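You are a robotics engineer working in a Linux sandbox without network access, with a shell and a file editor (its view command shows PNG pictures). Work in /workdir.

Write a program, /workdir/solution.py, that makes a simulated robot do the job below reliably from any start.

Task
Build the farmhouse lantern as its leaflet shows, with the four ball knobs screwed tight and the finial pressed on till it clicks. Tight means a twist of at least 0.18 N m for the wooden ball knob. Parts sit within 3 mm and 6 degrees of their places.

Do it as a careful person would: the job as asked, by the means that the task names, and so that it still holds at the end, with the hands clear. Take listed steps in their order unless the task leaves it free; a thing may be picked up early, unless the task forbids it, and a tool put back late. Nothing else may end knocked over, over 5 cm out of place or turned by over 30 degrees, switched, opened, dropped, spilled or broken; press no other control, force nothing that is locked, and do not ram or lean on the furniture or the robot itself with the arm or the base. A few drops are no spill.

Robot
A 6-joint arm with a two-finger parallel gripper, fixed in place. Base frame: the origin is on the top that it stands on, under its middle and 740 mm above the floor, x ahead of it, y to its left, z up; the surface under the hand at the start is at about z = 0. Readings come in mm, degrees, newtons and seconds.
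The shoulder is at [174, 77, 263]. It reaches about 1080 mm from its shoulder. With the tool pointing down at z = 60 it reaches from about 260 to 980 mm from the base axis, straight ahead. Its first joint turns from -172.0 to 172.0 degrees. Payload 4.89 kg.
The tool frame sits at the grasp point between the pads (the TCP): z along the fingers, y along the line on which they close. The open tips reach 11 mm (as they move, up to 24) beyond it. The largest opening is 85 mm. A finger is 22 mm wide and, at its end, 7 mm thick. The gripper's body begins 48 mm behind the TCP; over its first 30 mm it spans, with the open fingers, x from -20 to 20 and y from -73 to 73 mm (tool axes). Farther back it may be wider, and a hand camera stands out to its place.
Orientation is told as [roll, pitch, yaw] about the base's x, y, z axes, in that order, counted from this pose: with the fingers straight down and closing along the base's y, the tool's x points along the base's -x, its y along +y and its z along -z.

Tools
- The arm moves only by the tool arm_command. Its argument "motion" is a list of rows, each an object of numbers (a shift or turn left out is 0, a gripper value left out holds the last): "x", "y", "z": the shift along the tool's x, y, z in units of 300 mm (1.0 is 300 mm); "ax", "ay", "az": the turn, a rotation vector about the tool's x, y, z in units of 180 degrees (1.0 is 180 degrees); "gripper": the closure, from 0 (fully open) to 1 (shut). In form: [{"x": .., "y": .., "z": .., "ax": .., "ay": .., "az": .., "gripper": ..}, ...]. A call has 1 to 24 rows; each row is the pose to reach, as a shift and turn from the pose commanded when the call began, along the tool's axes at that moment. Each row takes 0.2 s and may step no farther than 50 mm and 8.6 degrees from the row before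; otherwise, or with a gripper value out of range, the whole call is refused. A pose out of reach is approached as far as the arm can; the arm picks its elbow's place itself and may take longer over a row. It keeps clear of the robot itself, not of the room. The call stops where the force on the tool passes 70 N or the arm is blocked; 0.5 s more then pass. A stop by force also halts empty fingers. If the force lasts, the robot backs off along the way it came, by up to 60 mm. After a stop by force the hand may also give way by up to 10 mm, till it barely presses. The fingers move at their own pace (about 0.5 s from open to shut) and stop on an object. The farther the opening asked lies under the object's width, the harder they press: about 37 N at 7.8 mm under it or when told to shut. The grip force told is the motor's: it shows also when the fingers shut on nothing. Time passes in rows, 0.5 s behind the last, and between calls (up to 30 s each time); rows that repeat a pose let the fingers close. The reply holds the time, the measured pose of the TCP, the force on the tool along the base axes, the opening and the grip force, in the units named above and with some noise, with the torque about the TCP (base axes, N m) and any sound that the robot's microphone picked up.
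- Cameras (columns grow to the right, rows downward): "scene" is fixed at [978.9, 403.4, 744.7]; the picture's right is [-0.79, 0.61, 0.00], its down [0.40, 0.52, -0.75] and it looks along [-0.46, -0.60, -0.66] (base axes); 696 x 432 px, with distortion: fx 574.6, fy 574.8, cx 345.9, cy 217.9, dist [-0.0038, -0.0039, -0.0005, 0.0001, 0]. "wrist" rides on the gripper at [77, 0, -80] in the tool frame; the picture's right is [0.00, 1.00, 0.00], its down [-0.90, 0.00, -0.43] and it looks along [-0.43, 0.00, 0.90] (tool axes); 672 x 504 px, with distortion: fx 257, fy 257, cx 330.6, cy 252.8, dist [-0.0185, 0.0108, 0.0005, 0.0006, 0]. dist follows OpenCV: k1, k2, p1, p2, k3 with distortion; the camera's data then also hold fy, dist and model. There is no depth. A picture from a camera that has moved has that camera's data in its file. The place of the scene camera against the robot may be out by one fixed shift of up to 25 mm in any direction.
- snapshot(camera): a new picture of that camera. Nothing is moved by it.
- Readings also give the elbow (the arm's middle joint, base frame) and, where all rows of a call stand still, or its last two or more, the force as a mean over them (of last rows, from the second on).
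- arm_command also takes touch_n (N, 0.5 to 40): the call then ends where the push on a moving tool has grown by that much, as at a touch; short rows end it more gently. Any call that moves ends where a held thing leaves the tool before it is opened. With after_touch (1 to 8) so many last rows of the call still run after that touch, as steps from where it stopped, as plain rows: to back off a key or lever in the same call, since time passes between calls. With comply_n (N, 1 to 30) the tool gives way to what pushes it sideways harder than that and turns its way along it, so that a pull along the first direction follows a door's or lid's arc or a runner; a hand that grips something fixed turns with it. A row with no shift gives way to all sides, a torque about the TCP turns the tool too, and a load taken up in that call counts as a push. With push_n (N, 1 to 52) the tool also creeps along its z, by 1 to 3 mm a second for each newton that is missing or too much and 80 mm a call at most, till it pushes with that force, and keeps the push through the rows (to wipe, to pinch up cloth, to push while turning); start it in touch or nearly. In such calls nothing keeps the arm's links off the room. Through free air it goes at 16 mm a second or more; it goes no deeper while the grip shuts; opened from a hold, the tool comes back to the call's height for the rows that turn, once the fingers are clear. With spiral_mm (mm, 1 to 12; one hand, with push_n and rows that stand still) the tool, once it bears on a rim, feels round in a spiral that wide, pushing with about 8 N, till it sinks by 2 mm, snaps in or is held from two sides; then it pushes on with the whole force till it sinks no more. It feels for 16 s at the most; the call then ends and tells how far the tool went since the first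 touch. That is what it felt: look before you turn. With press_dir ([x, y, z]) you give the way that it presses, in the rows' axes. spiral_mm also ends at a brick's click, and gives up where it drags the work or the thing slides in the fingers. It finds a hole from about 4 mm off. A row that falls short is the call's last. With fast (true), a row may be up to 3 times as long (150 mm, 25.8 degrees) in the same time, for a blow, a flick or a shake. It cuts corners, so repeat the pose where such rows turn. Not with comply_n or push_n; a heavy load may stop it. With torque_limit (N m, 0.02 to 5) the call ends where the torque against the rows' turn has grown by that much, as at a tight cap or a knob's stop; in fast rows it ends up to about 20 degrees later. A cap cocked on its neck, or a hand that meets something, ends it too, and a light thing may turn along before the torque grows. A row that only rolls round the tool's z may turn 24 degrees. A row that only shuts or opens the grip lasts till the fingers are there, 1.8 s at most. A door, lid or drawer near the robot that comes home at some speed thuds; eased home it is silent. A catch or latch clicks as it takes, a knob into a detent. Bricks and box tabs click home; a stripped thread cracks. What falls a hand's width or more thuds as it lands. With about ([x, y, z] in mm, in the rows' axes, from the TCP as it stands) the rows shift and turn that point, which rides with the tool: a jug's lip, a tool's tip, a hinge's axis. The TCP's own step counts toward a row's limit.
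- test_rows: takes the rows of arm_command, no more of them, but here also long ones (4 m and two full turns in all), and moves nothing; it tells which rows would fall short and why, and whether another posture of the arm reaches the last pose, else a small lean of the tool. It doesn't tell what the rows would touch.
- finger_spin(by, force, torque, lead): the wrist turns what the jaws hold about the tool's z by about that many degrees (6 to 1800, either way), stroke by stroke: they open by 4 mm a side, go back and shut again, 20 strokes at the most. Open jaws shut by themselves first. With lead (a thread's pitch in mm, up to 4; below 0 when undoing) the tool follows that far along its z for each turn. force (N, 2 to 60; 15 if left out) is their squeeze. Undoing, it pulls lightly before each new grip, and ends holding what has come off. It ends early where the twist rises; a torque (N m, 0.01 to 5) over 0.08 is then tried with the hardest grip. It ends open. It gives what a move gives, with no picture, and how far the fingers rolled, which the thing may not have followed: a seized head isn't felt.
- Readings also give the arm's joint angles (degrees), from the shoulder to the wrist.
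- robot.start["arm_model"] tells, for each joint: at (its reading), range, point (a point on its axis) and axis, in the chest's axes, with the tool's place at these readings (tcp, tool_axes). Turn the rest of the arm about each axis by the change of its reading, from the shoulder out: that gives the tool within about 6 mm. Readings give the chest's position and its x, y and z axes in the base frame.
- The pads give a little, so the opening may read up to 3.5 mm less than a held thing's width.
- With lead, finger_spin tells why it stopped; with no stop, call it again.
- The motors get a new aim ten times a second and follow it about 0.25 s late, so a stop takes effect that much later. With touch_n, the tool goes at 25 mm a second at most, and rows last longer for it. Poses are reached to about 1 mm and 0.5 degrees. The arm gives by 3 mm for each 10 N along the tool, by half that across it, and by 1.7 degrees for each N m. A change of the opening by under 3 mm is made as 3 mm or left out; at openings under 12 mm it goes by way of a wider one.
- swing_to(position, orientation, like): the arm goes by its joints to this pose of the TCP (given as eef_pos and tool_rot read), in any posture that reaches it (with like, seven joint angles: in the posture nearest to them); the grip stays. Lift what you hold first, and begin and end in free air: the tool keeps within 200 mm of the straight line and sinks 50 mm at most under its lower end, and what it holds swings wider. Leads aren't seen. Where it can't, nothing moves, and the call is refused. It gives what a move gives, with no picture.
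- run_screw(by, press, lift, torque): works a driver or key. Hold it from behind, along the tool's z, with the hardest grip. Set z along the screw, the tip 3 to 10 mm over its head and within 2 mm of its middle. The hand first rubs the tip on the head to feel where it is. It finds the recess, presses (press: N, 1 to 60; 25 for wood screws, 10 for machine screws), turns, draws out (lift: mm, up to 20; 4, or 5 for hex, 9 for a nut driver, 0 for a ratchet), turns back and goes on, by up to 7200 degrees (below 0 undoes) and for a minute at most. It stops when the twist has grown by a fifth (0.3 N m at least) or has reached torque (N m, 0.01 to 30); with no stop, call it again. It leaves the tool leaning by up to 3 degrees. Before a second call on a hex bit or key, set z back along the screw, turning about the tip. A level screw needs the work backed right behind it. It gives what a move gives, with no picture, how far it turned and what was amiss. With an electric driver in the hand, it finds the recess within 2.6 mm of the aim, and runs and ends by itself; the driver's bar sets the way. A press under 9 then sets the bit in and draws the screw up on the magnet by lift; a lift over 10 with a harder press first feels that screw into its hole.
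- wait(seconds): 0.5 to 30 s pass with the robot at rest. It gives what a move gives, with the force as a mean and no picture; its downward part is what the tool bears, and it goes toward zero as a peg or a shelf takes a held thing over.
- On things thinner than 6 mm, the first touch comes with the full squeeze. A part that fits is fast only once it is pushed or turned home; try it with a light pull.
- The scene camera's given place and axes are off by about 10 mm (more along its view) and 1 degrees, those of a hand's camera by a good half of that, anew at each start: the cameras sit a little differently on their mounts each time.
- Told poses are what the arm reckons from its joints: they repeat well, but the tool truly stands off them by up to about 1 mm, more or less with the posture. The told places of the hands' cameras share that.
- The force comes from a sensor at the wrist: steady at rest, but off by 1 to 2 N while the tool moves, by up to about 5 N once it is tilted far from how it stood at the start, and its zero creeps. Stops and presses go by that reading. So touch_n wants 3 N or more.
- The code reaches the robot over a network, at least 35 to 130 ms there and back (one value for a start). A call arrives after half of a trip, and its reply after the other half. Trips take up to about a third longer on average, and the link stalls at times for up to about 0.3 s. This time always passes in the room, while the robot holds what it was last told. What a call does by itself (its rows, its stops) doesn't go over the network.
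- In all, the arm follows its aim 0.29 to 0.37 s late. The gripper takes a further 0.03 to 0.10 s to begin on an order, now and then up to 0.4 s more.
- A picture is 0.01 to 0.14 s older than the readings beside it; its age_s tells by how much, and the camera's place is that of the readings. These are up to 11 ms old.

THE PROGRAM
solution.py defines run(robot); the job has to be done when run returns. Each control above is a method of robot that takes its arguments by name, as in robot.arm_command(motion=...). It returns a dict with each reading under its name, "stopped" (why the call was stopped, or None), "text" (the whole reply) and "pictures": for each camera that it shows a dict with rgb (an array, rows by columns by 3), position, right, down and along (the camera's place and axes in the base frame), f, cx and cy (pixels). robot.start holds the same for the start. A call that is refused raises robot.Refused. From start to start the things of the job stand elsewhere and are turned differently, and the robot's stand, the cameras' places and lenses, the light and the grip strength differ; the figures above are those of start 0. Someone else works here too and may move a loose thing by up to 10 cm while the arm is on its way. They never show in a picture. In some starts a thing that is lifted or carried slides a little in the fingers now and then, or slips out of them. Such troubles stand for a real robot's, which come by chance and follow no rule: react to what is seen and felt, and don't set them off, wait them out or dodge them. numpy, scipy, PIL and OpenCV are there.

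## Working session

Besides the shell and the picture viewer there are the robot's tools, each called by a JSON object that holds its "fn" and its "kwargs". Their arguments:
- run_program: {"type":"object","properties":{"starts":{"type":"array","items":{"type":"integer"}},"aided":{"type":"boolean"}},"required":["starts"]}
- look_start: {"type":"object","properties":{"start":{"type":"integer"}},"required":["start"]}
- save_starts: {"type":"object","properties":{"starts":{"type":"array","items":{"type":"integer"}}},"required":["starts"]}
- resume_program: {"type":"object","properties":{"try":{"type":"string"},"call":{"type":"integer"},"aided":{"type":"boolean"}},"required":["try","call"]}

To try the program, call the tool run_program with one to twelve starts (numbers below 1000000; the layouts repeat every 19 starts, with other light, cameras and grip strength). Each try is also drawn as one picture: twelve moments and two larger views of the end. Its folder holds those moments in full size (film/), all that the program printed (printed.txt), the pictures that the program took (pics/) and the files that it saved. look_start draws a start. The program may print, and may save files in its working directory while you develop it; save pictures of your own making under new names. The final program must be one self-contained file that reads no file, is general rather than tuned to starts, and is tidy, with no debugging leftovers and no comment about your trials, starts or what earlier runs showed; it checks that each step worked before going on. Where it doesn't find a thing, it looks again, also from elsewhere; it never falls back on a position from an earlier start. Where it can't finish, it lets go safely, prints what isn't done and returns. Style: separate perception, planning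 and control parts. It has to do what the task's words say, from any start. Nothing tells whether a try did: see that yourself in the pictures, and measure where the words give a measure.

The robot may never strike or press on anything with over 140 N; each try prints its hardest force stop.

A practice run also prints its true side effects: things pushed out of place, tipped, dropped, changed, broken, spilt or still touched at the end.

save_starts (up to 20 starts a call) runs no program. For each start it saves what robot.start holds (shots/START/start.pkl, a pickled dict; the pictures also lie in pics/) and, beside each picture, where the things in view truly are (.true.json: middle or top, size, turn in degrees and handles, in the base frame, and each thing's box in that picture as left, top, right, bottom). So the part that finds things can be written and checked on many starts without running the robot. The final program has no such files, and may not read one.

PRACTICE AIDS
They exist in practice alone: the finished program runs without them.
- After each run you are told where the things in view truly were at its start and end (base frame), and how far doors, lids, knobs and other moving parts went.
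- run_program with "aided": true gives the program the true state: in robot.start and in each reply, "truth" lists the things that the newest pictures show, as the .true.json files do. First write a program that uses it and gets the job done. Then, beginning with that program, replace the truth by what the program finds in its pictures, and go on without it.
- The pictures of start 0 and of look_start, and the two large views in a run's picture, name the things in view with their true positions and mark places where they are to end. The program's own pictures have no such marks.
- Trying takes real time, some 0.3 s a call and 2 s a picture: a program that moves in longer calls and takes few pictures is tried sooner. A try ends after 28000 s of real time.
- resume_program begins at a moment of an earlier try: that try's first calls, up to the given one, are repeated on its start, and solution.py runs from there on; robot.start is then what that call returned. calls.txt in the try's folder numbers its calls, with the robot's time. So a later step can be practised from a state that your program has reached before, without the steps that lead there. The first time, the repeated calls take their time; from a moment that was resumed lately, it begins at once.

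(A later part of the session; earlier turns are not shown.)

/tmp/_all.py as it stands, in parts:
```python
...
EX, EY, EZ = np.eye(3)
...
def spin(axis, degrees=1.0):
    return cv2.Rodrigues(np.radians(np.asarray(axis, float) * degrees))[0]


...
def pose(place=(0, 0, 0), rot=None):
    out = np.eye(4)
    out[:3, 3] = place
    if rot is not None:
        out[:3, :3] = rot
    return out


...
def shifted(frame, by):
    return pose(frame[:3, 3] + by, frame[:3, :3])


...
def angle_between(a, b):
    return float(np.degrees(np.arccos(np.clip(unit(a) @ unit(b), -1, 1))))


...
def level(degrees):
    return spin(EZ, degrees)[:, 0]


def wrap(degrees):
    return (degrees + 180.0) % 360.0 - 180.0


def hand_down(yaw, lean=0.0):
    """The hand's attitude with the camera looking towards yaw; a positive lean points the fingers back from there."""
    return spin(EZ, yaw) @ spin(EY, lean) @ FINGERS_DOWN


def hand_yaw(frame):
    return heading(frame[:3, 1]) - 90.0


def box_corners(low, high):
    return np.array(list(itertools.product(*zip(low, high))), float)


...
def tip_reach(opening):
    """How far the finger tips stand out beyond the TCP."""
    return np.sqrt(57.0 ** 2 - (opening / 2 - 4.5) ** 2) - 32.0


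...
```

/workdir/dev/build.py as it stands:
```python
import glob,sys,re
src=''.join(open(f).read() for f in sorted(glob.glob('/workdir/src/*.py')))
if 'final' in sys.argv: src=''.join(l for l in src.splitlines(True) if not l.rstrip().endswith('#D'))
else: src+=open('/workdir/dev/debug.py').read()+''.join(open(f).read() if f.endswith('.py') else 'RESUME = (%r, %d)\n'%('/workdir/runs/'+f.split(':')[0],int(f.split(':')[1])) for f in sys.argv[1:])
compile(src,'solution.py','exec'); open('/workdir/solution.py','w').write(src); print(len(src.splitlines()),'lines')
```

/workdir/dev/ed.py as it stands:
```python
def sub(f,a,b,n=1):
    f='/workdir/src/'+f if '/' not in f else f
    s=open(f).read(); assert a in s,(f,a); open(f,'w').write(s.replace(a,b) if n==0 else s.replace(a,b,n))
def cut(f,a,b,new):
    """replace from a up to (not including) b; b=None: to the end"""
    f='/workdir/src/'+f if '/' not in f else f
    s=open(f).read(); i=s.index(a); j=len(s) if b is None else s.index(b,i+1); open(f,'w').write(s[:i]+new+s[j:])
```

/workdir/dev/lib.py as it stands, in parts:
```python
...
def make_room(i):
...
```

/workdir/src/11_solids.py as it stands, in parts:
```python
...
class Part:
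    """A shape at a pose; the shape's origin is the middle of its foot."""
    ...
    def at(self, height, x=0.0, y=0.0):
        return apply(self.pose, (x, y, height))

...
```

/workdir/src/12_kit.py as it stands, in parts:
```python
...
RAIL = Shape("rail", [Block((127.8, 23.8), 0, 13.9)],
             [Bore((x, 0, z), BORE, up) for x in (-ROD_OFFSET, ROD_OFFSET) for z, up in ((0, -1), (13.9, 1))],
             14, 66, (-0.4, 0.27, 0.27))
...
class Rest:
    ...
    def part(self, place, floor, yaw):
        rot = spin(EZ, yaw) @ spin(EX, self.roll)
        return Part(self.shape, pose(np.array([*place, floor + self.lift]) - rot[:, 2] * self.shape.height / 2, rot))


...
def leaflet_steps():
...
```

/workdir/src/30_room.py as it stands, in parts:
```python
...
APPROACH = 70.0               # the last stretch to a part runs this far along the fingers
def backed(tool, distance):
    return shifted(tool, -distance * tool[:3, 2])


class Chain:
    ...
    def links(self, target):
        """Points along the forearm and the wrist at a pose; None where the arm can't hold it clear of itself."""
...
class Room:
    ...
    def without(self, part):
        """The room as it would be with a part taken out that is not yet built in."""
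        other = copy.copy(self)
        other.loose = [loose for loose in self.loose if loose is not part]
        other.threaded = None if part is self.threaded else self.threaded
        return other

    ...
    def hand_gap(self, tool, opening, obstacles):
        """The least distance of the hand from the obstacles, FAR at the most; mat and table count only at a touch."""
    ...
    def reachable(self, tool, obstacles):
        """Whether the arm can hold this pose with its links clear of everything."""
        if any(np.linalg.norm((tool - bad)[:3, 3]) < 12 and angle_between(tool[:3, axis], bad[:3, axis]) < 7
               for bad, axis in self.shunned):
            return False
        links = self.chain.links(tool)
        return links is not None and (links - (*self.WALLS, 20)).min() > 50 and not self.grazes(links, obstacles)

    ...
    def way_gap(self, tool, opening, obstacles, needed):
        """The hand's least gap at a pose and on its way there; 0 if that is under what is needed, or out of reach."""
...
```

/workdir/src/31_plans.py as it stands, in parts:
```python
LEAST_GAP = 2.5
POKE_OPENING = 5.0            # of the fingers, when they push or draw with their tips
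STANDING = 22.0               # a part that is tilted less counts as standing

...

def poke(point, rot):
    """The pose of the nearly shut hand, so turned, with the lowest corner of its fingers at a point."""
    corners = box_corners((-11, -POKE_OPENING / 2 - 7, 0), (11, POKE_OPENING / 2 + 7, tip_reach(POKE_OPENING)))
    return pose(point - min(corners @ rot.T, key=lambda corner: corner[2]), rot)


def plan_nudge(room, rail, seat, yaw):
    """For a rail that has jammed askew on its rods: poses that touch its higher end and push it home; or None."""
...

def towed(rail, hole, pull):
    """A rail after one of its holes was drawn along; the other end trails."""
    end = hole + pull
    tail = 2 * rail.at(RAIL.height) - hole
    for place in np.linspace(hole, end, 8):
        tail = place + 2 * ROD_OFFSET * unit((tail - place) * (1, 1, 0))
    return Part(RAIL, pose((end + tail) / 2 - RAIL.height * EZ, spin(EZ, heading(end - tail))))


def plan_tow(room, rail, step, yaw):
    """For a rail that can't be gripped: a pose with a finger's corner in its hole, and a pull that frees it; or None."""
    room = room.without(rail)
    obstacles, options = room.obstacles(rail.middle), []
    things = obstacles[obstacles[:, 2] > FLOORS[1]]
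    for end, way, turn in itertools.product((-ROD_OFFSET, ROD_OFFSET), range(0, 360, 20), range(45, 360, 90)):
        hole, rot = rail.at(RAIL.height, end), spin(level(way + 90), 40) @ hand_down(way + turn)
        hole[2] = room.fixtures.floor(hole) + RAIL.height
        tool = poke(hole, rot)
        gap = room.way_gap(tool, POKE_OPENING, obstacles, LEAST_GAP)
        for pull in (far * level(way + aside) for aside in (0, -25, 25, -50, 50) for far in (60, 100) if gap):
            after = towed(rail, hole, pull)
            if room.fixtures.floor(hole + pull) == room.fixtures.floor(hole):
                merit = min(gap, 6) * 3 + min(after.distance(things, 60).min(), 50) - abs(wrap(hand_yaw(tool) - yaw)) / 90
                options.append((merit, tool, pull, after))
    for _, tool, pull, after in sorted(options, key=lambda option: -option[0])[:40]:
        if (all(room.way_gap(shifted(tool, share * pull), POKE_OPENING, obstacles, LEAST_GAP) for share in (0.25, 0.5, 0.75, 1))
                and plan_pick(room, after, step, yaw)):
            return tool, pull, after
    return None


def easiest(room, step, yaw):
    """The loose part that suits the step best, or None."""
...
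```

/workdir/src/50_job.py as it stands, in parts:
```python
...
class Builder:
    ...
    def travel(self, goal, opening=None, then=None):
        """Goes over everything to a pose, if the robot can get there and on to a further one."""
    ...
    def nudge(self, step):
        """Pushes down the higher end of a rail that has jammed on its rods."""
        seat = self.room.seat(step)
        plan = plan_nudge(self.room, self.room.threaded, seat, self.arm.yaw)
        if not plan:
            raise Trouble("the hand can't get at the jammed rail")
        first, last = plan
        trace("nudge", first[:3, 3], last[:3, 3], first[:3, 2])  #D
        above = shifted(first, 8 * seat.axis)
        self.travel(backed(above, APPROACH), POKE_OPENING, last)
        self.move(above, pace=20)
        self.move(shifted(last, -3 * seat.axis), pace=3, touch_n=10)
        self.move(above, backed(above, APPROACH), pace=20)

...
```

```bash
cd /workdir && export OMP_NUM_THREADS=1 OPENBLAS_NUM_THREADS=1 && python dev/build.py && python -m pyflakes solution.py 2>&1 | head; python -c "import solution" && echo ok; cat dev/t8.py dev/all.sh dev/lib.py
```

```text
2108 lines
python3.13: No module named pyflakes
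ok
exec(open('/workdir/dev/lib.py').read())
for i in map(int,sys.argv[1:]):
    room=make_room(i)
    out=[];t=time.time();yaw=0
    for step in leaflet_steps():
        m='';hand=None
        for k in range(4):
            p=easiest(room,step,yaw)
            if not p: m+='NONE';break
            n=len(list(itertools.islice(look_poses(room,p.middle,yaw,125,[],[q for q in room.near(p.middle,150) if q is not p]),2)))
            if n<2: m+='LOOK%d'%n
            plan=plan_pick(room,p,step,yaw); room.loose.remove(p)
            if not plan and p.shape is RAIL:
                t0=time.time(); tow=plan_tow(room,p,step,yaw)
                if tow: m+='TOW(%s %s %s %.0fs)'%(tow[0][:3,3],tow[1],show(tow[2]),time.time()-t0); room.loose.append(tow[2]); continue
            if not plan: m+='NOPLAN(%s)'%show(p);break
            g,d=plan
            if not d: m+='%.0f'%g.merit; hand=g.hand; break
            m+='>%d(%.0f,l%d)'%(d.tilt,g.merit,angle_between((p.pose@g.hand)[:3,2],-EZ))
            if p.shape is RAIL: d=resting(RAIL,spin(EZ,heading(d.pose[:,0])),d.middle*(1,1,0)+9*EZ)
            d.score=.8;room.loose.append(tidied(d))
        if hand is not None:
            hp=Part(step.shape,inv(hand)); tool=seated_hand(room,step,hp,seating(room,step,hp,yaw)); short=release_height(room,step,tool)[0]; m+='/%d'%short if short else ''; yaw=hand_yaw(tool)
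        out.append(step.shape.name[:2]+m); room.built.append(step)
    print(i,'%.0fs'%(time.time()-t),*out,flush=True)
#!/bin/bash
export OMP_NUM_THREADS=1 OPENBLAS_NUM_THREADS=1
python $1 0 1 2 3 4 5 6 7 8 9 > /tmp/a.txt 2>&1 & python $1 10 11 12 13 14 15 16 17 18 > /tmp/b.txt 2>&1; wait; cat /tmp/a.txt /tmp/b.txt
import glob,pickle,json,os,sys,time
src=''.join(open(f).read() for f in sorted(glob.glob('/workdir/src/*.py')))
src+=open('/workdir/dev/debug.py').read()
open('/tmp/_all.py','w').write(src)
exec(compile(src,'/tmp/_all.py','exec'))
_D['dir']='/tmp/replay';os.makedirs('/tmp/replay',exist_ok=True)
np.set_printoptions(precision=2,suppress=True,linewidth=170)
def survey_dir(i): return [d for d in glob.glob(f'/workdir/runs/00[567]_start{i}')][0]
def start_camera(i):
    s=pickle.load(open(f'/workdir/shots/{i%19}/start.pkl','rb'))
    return Camera(s['pictures']['wrist'],pose(s['eef_pos'],Rotation.from_euler('xyz',s['tool_rot'],degrees=True).as_matrix()@FINGERS_DOWN))
def load_old(d,cam):
    V=[]
    for p in pickle.load(open(d+'/log.pkl','rb')):
        if p['cam']!='wrist': continue
        p['rgb']=cv2.imdecode(p['png'],1); v=View(cam,p,p['eef'],p['opening']); v.tag=p['tag']; V.append(v)
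    return V
def survey(i):
    cam=start_camera(i); V=load_old(survey_dir(i),cam); f=f'/workdir/dev/cal{i}.pkl'
    if os.path.exists(f): cam.mount,sp=pickle.load(open(f,'rb'))
    else:
        sp=calibrate(cam,V); pickle.dump((cam.mount,sp),open(f,'wb'))
    return cam,V,sp
def truth(i):
    return json.load(open(f'/workdir/shots/{i%19}/pics/000_scene.true.json'))['things']
def save(name,rgb): cv2.imwrite(f'/workdir/v/{name}.png',np.ascontiguousarray(np.clip(rgb,0,255).astype(np.uint8)[...,::-1]))
def tile(ims,n):
    h=max(i.shape[0] for i in ims);w=max(i.shape[1] for i in ims)
    ims=[np.pad(i,((0,h-i.shape[0]),(0,w-i.shape[1]),(0,0))) for i in ims]
    ims+= [np.zeros_like(ims[0])]*(-len(ims)%n)
    return np.vstack([np.hstack(ims[k:k+n]) for k in range(0,len(ims),n)])
def crop(v,c,r,n=330,parts=(),others=(),gamma=1,col=(0,255,0)):
    c=np.array(c,float);d=unit(c-v.eye);a=np.cross(d,EZ) if abs(d[2])<.995 else EX;a=unit(a);b=np.cross(d,a)
    u,w=np.meshgrid(np.linspace(-r,r,n),np.linspace(-r,r,n))
    o=cv2.remap(v.rgb,v.project(c+u[...,None]*a+w[...,None]*b).astype('f4'),None,cv2.INTER_CUBIC)
    o=(255*(o/255.)**gamma).astype(np.uint8)
    for p in parts:
        P=visible_outline(p,v,others)[0]-v.eye;P=P*((c-v.eye)@d/(P@d))[:,None]+v.eye-c
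        for x,y in zip(P@a,P@b): cv2.circle(o,(int(((x+r)/2/r*(n-1))*8),int(((y+r)/2/r*(n-1))*8)),7,col,-1,shift=3)
    return o
def lying(shape,c,h,mid=None):
    R=align(EZ,level(h));return Part(shape,pose(np.array(c)-R[:,2]*(mid or shape.height/2),R))

byname={s.name:s for s in KIT}
def found(i,V):
    f=f'/workdir/dev/found{i}.pkl'
    if os.path.exists(f): return [Part(byname[n],p,s) for n,p,s in pickle.load(open(f,'rb'))]
    F=find_parts(V,(-150,-600),(1050,110),KIT); pickle.dump([(p.shape.name,p.pose,p.score) for p in F],open(f,'wb')); return F
class _B: pass
def state(run,call):
    d='/workdir/runs/'+run; b=_B(); b.arm=_B(); b.arm.camera=Camera.__new__(Camera); b.chain=Chain.__new__(Chain); load_state(d,call,b); return b
def calls(run): return pickle.load(open('/workdir/runs/'+run+'/calls.pkl','rb'))[1]
def view_at(b,C,k):
    """view of the snapshot that is call number k (1-based)"""
    p=dict(C[k-1][2]['pictures']['wrist']); p['rgb']=cv2.imdecode(p['rgb'],1)
    r=next(c[2] for c in C[k-1::-1] if c and 'eef_pos' in c[2]); return View(b.arm.camera,p,r['eef_pos'],r['opening'])
def make_room(i):
    f=f'/workdir/dev/room{i}.pkl'
    st=pickle.load(open(f'/workdir/shots/{i}/start.pkl','rb'))
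    if not os.path.exists(f):
        lo,hi=TABLE_LOW,TABLE_HIGH
        cam,V,sp=survey(i); balance_colours(cam,V,lo,hi); F=found(i,V)
        room=Room(Chain(st),Fixtures(Chart(V,lo,hi),sp,[p for p in F if p.shape in (BASE,ROOF)]),F)
        room.base=examine(room.base,best_views(room.base,V),[])
        room.loose=[examine(p,best_views(p,V),[]) if abs(room.fixtures.inside_mat(p.middle))<p.shape.radius and p.shape is not KNOB else p for p in room.loose]
        pickle.dump(({**room.fixtures.__dict__,'chart':None},[_flat(p) for p in room.parts]),open(f,'wb'))
    d,P=pickle.load(open(f,'rb')); fx=Fixtures.__new__(Fixtures); fx.__dict__.update(d)
    return Room(Chain(st),fx,[_part(*p) for p in P])
def topmap(room,s=1,x0=-200,y0=100,w=1300,h=800):
    fx=room.fixtures; im=np.zeros((int(h*s),int(w*s),3),np.uint8)
    for P,c in ((fx.points,(90,90,90)),(fx.points[fx.points[:,2]>9],(255,0,0)),(room.STAND,(0,0,255)),*[(p.surface,(0,255,0)) for p in room.parts]):
        for x,y,z in P[::2]: cv2.circle(im,(int((x-x0)*s),int((y0-y)*s)),1,c)
    return im
```

```bash
cd /workdir && time dev/all.sh dev/t8.py | cut -c1-330
```

```text
0 40s cu14 ca14 ra14/84 ra14/84 ra14/69 ra14/69 sp14 sp14 sp14 sp14 ra10 ra3 ra14 ra>0(2,l12)14 ro14 kn14 kn14 kn14 kn>0(10,l11)14 fi>90(21,l0)>0(18,l40)14
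1 27s cu14 ca14 ra14/84 ra14/84 ra14/69 ra14/69 sp14 sp14 sp14 sp14 ra14 ra14 ra1 ra10 ro10 kn14 kn14 kn14 kn14 fi>0(18,l40)14
2 36s cu14 ca14 ra14/84 ra14/84 ra14/69 ra14/69 sp14 sp14 sp14 sp14 ra14 ra14 ra10 ra>0(-1,l0)14 ro>0(6,l23)14 kn14 kn14 kn14 kn14 fi>90(21,l0)>0(16,l35)14
3 28s cu14 ca14 ra14/84 ra14/84 ra14/69 ra14/69 sp14 sp14 sp14 sp14 ra14 ra10 ra7 ra>0(-10,l24)14 ro10 kn14 kn14 kn14 kn14 fi>90(18,l0)>0(18,l40)14
4 28s cu14 ca14 ra14/84 ra14/84 ra14/69 ra14/69 sp14 sp14 sp14 sp14 ra14 ra14 ra10 ra0 ro14 kn14 kn14 kn14 kn14 fi>0(17,l34)14
5 35s cu14 ca14 ra14/84 ra14/84 ra14/69 ra14/69 sp14 sp14 sp14 sp14 ra14 ra14 ra10 ra>0(6,l29)14 ro>0(-2,l42)14 kn14 kn14 kn14 kn14 fi>0(17,l38)14
6 18s cu14 ca14 ra14/84 ra14/84 ra14/69 ra14/69 sp14 sp14 sp14 sp14 ra14 ra14 ra14 ra14 ro14 kn14 kn14 kn14 kn14 fi>90(14,l0)>0(17,l40)14
7 34s cu14 ca14 ra14/84 ra14/84 ra14/69 ra14/69 sp14 sp14 sp14 sp14 ra14 ra8 ra10 ra4 ro>0(6,l23)14 kn14 kn14 kn14 kn>0(10,l11)14 fi>0(17,l38)14
8 38s cu14 ca14 ra14/84 ra14/84 ra14/69 ra14/69 sp14 sp14 sp14 sp14 ra14 ra14 ra-3 ra>0(6,l23)14 ro>0(6,l23)14 kn14 kn14 kn14 kn14 fi>0(18,l44)14
9 30s cu14 ca14 ra14/84 ra14/84 ra14/69 ra14/69 sp14 sp14 sp14 sp14 ra12 ra14 ra10 ra10 ro>0(2,l29)14 kn14 kn14 kn14 kn14 fi>90(21,l0)>0(17,l40)14
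10 26s cu13 ca14 ra14/84 ra14/84 ra14/69 ra14/69 sp14 sp14 sp14 sp14 ra14 ra13 ra10 ra10 ro>0(6,l23)14 kn14 kn14 kn14 kn14 fi>90(21,l0)>0(16,l35)14
11 60s cu14 ca14 ra14/84 ra14/84 ra14/69 ra14/69 sp14 sp14 sp14 sp>90(16,l20)>0(19,l40)14 ra14 ra14 ra>0(6,l20)14 raTOW([179.41 -69.3   42.44] [86.6 50.   0. ] rail [232.1 -59.4   7. ] tilt 0.0 hd 54.6 sc 0.00 10s)>0(-2,l48)14 ro>0(6,l23)14 kn14 kn14 kn14 kn>90(20,l0)>0(19,l35)14 fi>90(20,l0)>0(17,l40)14
12 25s cu14 ca14 ra14/84 ra14/84 ra14/69 ra14/69 sp14 sp14 sp14 sp14 ra14 ra13 ra10 ra7 ro>0(6,l23)14 kn14 kn14 kn>0(19,l45)14 kn>0(18,l45)14 fi>0(16,l40)14
13 28s cu14 ca14 ra14/84 ra14/84 ra14/69 ra14/69 sp14 sp14 sp14 sp14 ra14 ra14 ra10 ra7 ro10 kn14 kn14 kn14 kn>0(10,l11)14 fi>0(17,l34)14
14 59s cu14 ca14 ra14/84 ra14/84 ra14/69 ra14/69 sp14 sp14 sp14 sp>0(10,l11)14 ra14 ra14 ra-1 ra>0(3,l23)14 ro>0(-2,l47)14 kn14 kn14 kn14 kn14 fi>90(20,l0)>0(18,l45)14
15 28s cu14 ca14 ra14/84 ra12/84 ra14/69 ra14/69 sp14 sp14 sp14 sp>0(10,l11)14 ra14 ra12 ra>0(1,l16)14 ra>45(14,l0)14 ro10 kn14 kn14 kn14 knNONE fi>0(17,l35)14
16 25s cu14 ca14 ra14/84 ra14/84 ra14/69 ra14/69 sp14 sp14 sp14 sp14 ra14 ra13 ra6 ra>46(7,l14)14 ro10 kn14 kn14 kn14 kn>89(17,l0)>0(18,l34)14 fi>90(21,l0)>0(16,l35)14
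17 23s cu14 ca14 ra14/84 ra14/84 ra14/69 ra14/69 sp14 sp14 sp14 sp14 ra14 ra14 ra14 ra14 ro10 kn14 kn14 kn14 kn>0(10,l11)14 fi>0(17,l34)14
18 32s cu14 ca14 ra14/84 ra14/84 ra14/69 ra14/69 sp14 sp14 sp14 sp14 ra14 ra14 ra10 ra>0(1,l18)14 ro10 kn14 kn14 kn14 kn14 fi>90(20,l0)>0(18,l45)14
real	5m14.143s
user	10m1.602s
sys	0m10.874s
```

```bash
cd /workdir && cat > dev/t31.py <<'EOF'
exec(open('/workdir/dev/lib.py').read())
for i in map(int,sys.argv[1:]):
    room=make_room(i); out=[]; t=time.time()
    for n,step in enumerate(leaflet_steps()):
        p=easiest(room,step,0) if step.shape is not RAIL else next((q for q in room.loose if q.shape is RAIL),None)
        if p: room.loose.remove(p)
        if step.shape is RAIL and n<6:
            seat=room.seat(step); m=''
            for sgn in (1,-1):
                rail=Part(RAIL,seat.pose@pose((0,0,6),spin(EY,4.5*sgn)),.6); room.threaded=rail
                pl=plan_nudge(room,rail,seat,0)
                m+=('%.0f/%.0f '%(angle_between(pl[0][:3,2],-EZ),(inv(seat.pose)@pl[1])[0,3]) if pl else 'NONE ')
            room.threaded=None; out.append(m+'|')
        room.built.append(step)
        if n>5: break
    print(i,'%.0fs'%(time.time()-t),*out,flush=True)
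EOF
time dev/all.sh dev/t31.py | cut -c1-200
```

```text
0 22s NONE NONE | NONE 25/20 | 40/-25 40/15 | NONE 40/23 |
1 25s 40/-19 40/19 | 40/-19 40/20 | 40/-19 40/19 | 40/-19 40/19 |
2 23s 40/-17 40/23 | 40/-23 40/18 | NONE 40/23 | 40/-23 40/17 |
3 21s 25/-19 NONE | 40/-19 40/19 | 40/-21 40/19 | 40/-18 25/19 |
4 23s 40/-19 40/19 | 40/-19 40/20 | 40/-19 40/20 | 40/-19 40/19 |
5 25s 40/-19 40/19 | 40/-19 40/20 | 40/-19 40/19 | 40/-19 40/19 |
6 31s NONE NONE | 40/-19 40/19 | 40/-20 40/18 | 40/-18 NONE |
7 35s 40/-20 40/20 | 40/-20 40/20 | NONE NONE | 40/-20 40/18 |
8 35s 40/-19 40/21 | 40/-22 NONE | NONE NONE | 40/-24 40/15 |
9 37s 40/-19 40/19 | 40/-19 40/20 | 40/-19 40/19 | 40/-19 40/19 |
10 25s 40/-19 40/19 | 40/-19 40/19 | 40/-19 40/19 | 40/-19 40/19 |
11 25s 40/-19 40/19 | 25/-19 40/20 | 25/-19 40/19 | 40/-19 40/19 |
12 20s NONE 40/24 | 25/-22 40/31 | 40/-74 40/21 | 40/-26 40/25 |
13 22s 40/-19 40/21 | 40/-21 40/19 | NONE NONE | 40/-21 40/18 |
14 25s NONE NONE | 40/-17 40/22 | 40/-23 40/17 | 40/-17 40/22 |
15 24s NONE NONE | 40/-71 40/17 | 40/-21 40/19 | 40/-19 NONE |
16 34s 40/-19 40/19 | 40/-19 40/19 | 40/-19 40/19 | 40/-19 40/19 |
17 33s NONE 40/23 | NONE NONE | NONE 40/22 | 40/-24 40/15 |
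18 36s 40/-19 40/19 | 40/-19 40/19 | 40/-19 40/19 | 40/-19 40/19 |
real	4m35.401s
user	8m31.191s
sys	0m1.052s
```

```bash
cd /workdir && cat > dev/t32.py <<'EOF'
exec(open('/workdir/dev/lib.py').read())
import collections
for i,n in ((0,2),(14,2),(13,4),(7,4),(17,3),(15,2)):
    room=make_room(i); steps=leaflet_steps()
    for step in steps[:n+1]:
        p=easiest(room,step,0) if step.shape is not RAIL else next((q for q in room.loose if q.shape is RAIL),None)
        room.loose.remove(p)
    room.built=steps[:n]; seat=room.seat(steps[n]); rail=Part(RAIL,seat.pose@pose((0,0,6),spin(EY,4.5)),.6); room.threaded=rail
    obstacles=room.without(rail).obstacles(rail.middle); end = 1 if rail.pose[:3, 0] @ seat.axis > 0 else -1
    c=collections.Counter(); good=[]
    for along, way, lean, turn in itertools.product((30, 58), range(0, 360, 30), (25, 40,55), range(0, 360, 45)):
        rot = spin(level(way + 90), lean) @ hand_down(turn)
        first, last = (poke(part.at(RAIL.height, end * along), rot) for part in (rail, seat))
        gap = min(room.hand_gap(tool, POKE_OPENING, obstacles) for tool in (first, last))
        if gap<2.5: c['gap']+=1; continue
        if not room.reachable(last,obstacles): c['reach' if room.chain.links(last) is None else 'links']+=1; continue
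        if not all(room.way_gap(tool, POKE_OPENING, obstacles, LEAST_GAP) for tool in (shifted(first, 8 * seat.axis), last)): c['way']+=1; continue
        good.append((along,way,lean,turn,round(gap,1)))
    print(i,n,room.base.middle,seat.middle,dict(c),len(good),good[:6])
EOF
export OMP_NUM_THREADS=1 OPENBLAS_NUM_THREADS=1; time python dev/t32.py | cut -c1-330
```

```text
0 2 [478.65 -76.16  92.91] [436.07 -53.34  31.54] {'gap': 567, 'reach': 8} 1 [(30, 270, 55, 0, np.float64(3.4))]
14 2 [ 366.83 -250.26   96.79] [ 319.21 -235.42   36.69] {'gap': 567, 'reach': 9} 0 []
13 4 [ 443.18 -186.86   97.3 ] [ 394.02 -196.22   51.34] {'gap': 568, 'reach': 7} 1 [(30, 210, 55, 270, np.float64(3.1))]
7 4 [ 419.31 -163.11   95.92] [ 369.55 -168.39   49.96] {'gap': 569, 'reach': 7} 0 []
17 3 [ 483.4  -141.     96.96] [ 502.7  -190.04   39.33] {'gap': 575} 1 [(30, 0, 55, 270, np.float64(4.6))]
15 2 [431.73 -89.54  91.92] [381.67 -92.14  32.03] {'gap': 567, 'reach': 9} 0 []
real	0m42.905s
user	0m42.036s
sys	0m0.190s
```

```bash
cd /workdir && cat > /tmp/e.py <<'EOF'
exec(open('/workdir/dev/ed.py').read())
cut('31_plans','def poke(point','def towed(','''def poke(point, rot, opening):
    """The pose of the hand, so turned, with the lowest corner or edge of its finger tips at a point."""
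    corners = box_corners((-11, -opening / 2 - 7, 0), (11, opening / 2 + 7, tip_reach(opening))) @ rot.T
    return pose(point - corners[corners[:, 2] < corners[:, 2].min() + 0.1].mean(0), rot)


def plan_nudge(room, rail, seat, yaw):
    """For a rail that has jammed askew on its rods: poses that touch its higher end and push it home; or None."""
    obstacles, options = room.without(rail).obstacles(rail.middle), []
    end = 1 if rail.pose[:3, 0] @ seat.axis > 0 else -1
    for along, way, lean, turn in itertools.product((25, 58), range(0, 360, 15), (25, 37, 50), range(0, 360, 90)):
        hand = poke((end * along, 0, RAIL.height), spin(level(way + 90), lean) @ hand_down(way + turn), NUDGE_OPENING)
        last = seat.pose @ hand
        gap = room.hand_gap(last, NUDGE_OPENING, obstacles)
        if gap > LEAST_GAP:
            first = shifted(last, (rail.at(RAIL.height, end * along) - seat.at(RAIL.height, end * along)) @ seat.axis * seat.axis)
            options.append((min(gap, 6) + along / 15 - lean / 20 - abs(wrap(hand_yaw(last) - yaw)) / 90, first, last))
    for _, first, last in sorted(options, key=lambda option: -option[0]):
        if all(room.way_gap(tool, NUDGE_OPENING, obstacles, LEAST_GAP) for tool in (shifted(first, 8 * seat.axis), last)):
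            return first, last
    return None


''')
sub('31_plans','tool = poke(hole, rot)','tool = poke(hole, rot, POKE_OPENING)')
sub('31_plans','STANDING = 22.0','NUDGE_OPENING = 14.0          # the same with room for a rod between them\nSTANDING = 22.0')
sub('50_job','self.travel(backed(above, APPROACH), POKE_OPENING, last)','self.travel(backed(above, APPROACH), NUDGE_OPENING, last)')
EOF
python /tmp/e.py; cat dev/ed.py; time dev/all.sh dev/t31.py | cut -c1-200
```

```text
def sub(f,a,b,n=1):
    f='/workdir/src/'+f if '/' not in f else f
    s=open(f).read(); assert a in s,(f,a); open(f,'w').write(s.replace(a,b) if n==0 else s.replace(a,b,n))
def cut(f,a,b,new):
    """replace from a up to (not including) b; b=None: to the end"""
    f='/workdir/src/'+f if '/' not in f else f
    s=open(f).read(); i=s.index(a); j=len(s) if b is None else s.index(b,i+1); open(f,'w').write(s[:i]+new+s[j:])
0 31s NONE NONE | NONE 25/20 | 40/-25 40/15 | NONE 40/23 |
1 39s 40/-19 40/19 | 40/-19 40/20 | 40/-19 40/19 | 40/-19 40/19 |
2 38s 40/-17 40/23 | 40/-23 40/18 | NONE 40/23 | 40/-23 40/17 |
3 37s 25/-19 NONE | 40/-19 40/19 | 40/-21 40/19 | 40/-18 25/19 |
4 39s 40/-19 40/19 | 40/-19 40/20 | 40/-19 40/20 | 40/-19 40/19 |
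5 38s 40/-19 40/19 | 40/-19 40/20 | 40/-19 40/19 | 40/-19 40/19 |
6 35s NONE NONE | 40/-19 40/19 | 40/-20 40/18 | 40/-18 NONE |
7 38s 40/-20 40/20 | 40/-20 40/20 | NONE NONE | 40/-20 40/18 |
8 34s 40/-19 40/21 | 40/-22 NONE | NONE NONE | 40/-24 40/15 |
9 38s 40/-19 40/19 | 40/-19 40/20 | 40/-19 40/19 | 40/-19 40/19 |
10 36s 40/-19 40/19 | 40/-19 40/19 | 40/-19 40/19 | 40/-19 40/19 |
11 39s 40/-19 40/19 | 25/-19 40/20 | 25/-19 40/19 | 40/-19 40/19 |
12 35s NONE 40/24 | 25/-22 40/31 | 40/-74 40/21 | 40/-26 40/25 |
13 38s 40/-19 40/21 | 40/-21 40/19 | NONE NONE | 40/-21 40/18 |
14 42s NONE NONE | 40/-17 40/22 | 40/-23 40/17 | 40/-17 40/22 |
15 36s NONE NONE | 40/-71 40/17 | 40/-21 40/19 | 40/-19 NONE |
16 38s 40/-19 40/19 | 40/-19 40/19 | 40/-19 40/19 | 40/-19 40/19 |
17 35s NONE 40/23 | NONE NONE | NONE 40/22 | 40/-24 40/15 |
18 37s 40/-19 40/19 | 40/-19 40/19 | 40/-19 40/19 | 40/-19 40/19 |Traceback (most recent call last):
  File "/tmp/e.py", line 2, in <module>
    cut('31_plans','def poke(point','def towed(','''def poke(point, rot, opening):
    ~~~^^^^^^^^^^^^^^^^^^^^^^^^^^^^^^^^^^^^^^^^^^^^^^^^^^^^^^^^^^^^^^^^^^^^^^^^^^^
        """The pose of the hand, so turned, with the lowest corner or edge of its finger tips at a point."""
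        ^^^^^^^^^^^^^^^^^^^^^^^^^^^^^^^^^^^^^^^^^^^^^^^^^^^^^^^^^^^^^^^^^^^^^^^^^^^^^^^^^^^^^^^^^^^^^^^^^^^^
    ...<20 lines>...
    
    
    ''')
    ^^^^
  File "<string>", line 7, in cut
FileNotFoundError: [Errno 2] No such file or directory: '/workdir/src/31_plans'

real	6m7.377s
user	11m33.759s
sys	0m1.790s
```

```bash
cd /workdir && sed -i "s/'31_plans'/'31_plans.py'/g; s/'50_job'/'50_job.py'/g" /tmp/e.py && python /tmp/e.py && time dev/all.sh dev/t31.py | cut -c1-200
```

```text
0 26s 34/-64 53/70 | 34/-64 53/70 | 23/-59 47/20 | 23/-59 53/25 |
1 31s 50/-25 50/70 | 37/-64 50/70 | 25/-59 25/59 | 25/-59 25/59 |
2 28s 50/-22 50/70 | 37/-64 50/70 | 25/-59 50/20 | 25/-59 25/59 |
3 27s 37/-64 37/64 | 37/-64 37/64 | 25/-59 50/25 | 25/-59 50/25 |
4 29s 50/-25 50/70 | 37/-64 50/70 | 25/-59 25/59 | 25/-59 25/59 |
5 28s 50/-25 50/70 | 50/-25 50/70 | 25/-59 25/59 | 25/-59 25/59 |
6 27s 34/-64 40/64 | 34/-64 40/64 | 25/-59 47/22 | 25/-59 53/25 |
7 30s 51/-25 50/70 | 49/-25 50/70 | 24/-59 26/59 | 24/-59 26/59 |
8 26s 55/-22 51/70 | 47/-20 51/70 | 21/-59 47/20 | 21/-59 29/59 |
9 29s 50/-25 50/70 | 37/-64 50/70 | 25/-59 25/59 | 25/-59 25/59 |
10 31s 50/-25 50/70 | 37/-64 50/70 | 25/-59 25/59 | 25/-59 25/59 |
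11 31s 50/-22 50/70 | 37/-64 50/70 | 25/-59 50/20 | 25/-59 25/59 |
12 26s 54/-20 52/70 | 36/-64 52/70 | 21/-59 47/20 | 21/-59 41/64 |
13 28s 50/-22 50/70 | 37/-64 50/70 | 25/-59 25/59 | 25/-59 25/59 |
14 30s 37/-64 37/64 | 37/-64 37/64 | 25/-59 50/22 | 25/-59 50/25 |
15 26s 33/-64 41/64 | 33/-64 54/70 | 25/-59 46/25 | 25/-59 54/25 |
16 31s 50/-25 50/70 | 37/-64 50/70 | 25/-59 25/59 | 25/-59 25/59 |
17 28s 53/-22 51/70 | 36/-64 51/70 | 22/-59 28/59 | 22/-59 28/59 |
18 30s 50/-25 50/70 | 37/-64 50/70 | 25/-59 25/59 | 25/-59 25/59 |
real	4m42.512s
user	8m57.877s
sys	0m1.934s
```

```bash
cd /workdir && python dev/build.py && python -c "import solution"
```

```text
2111 lines
```

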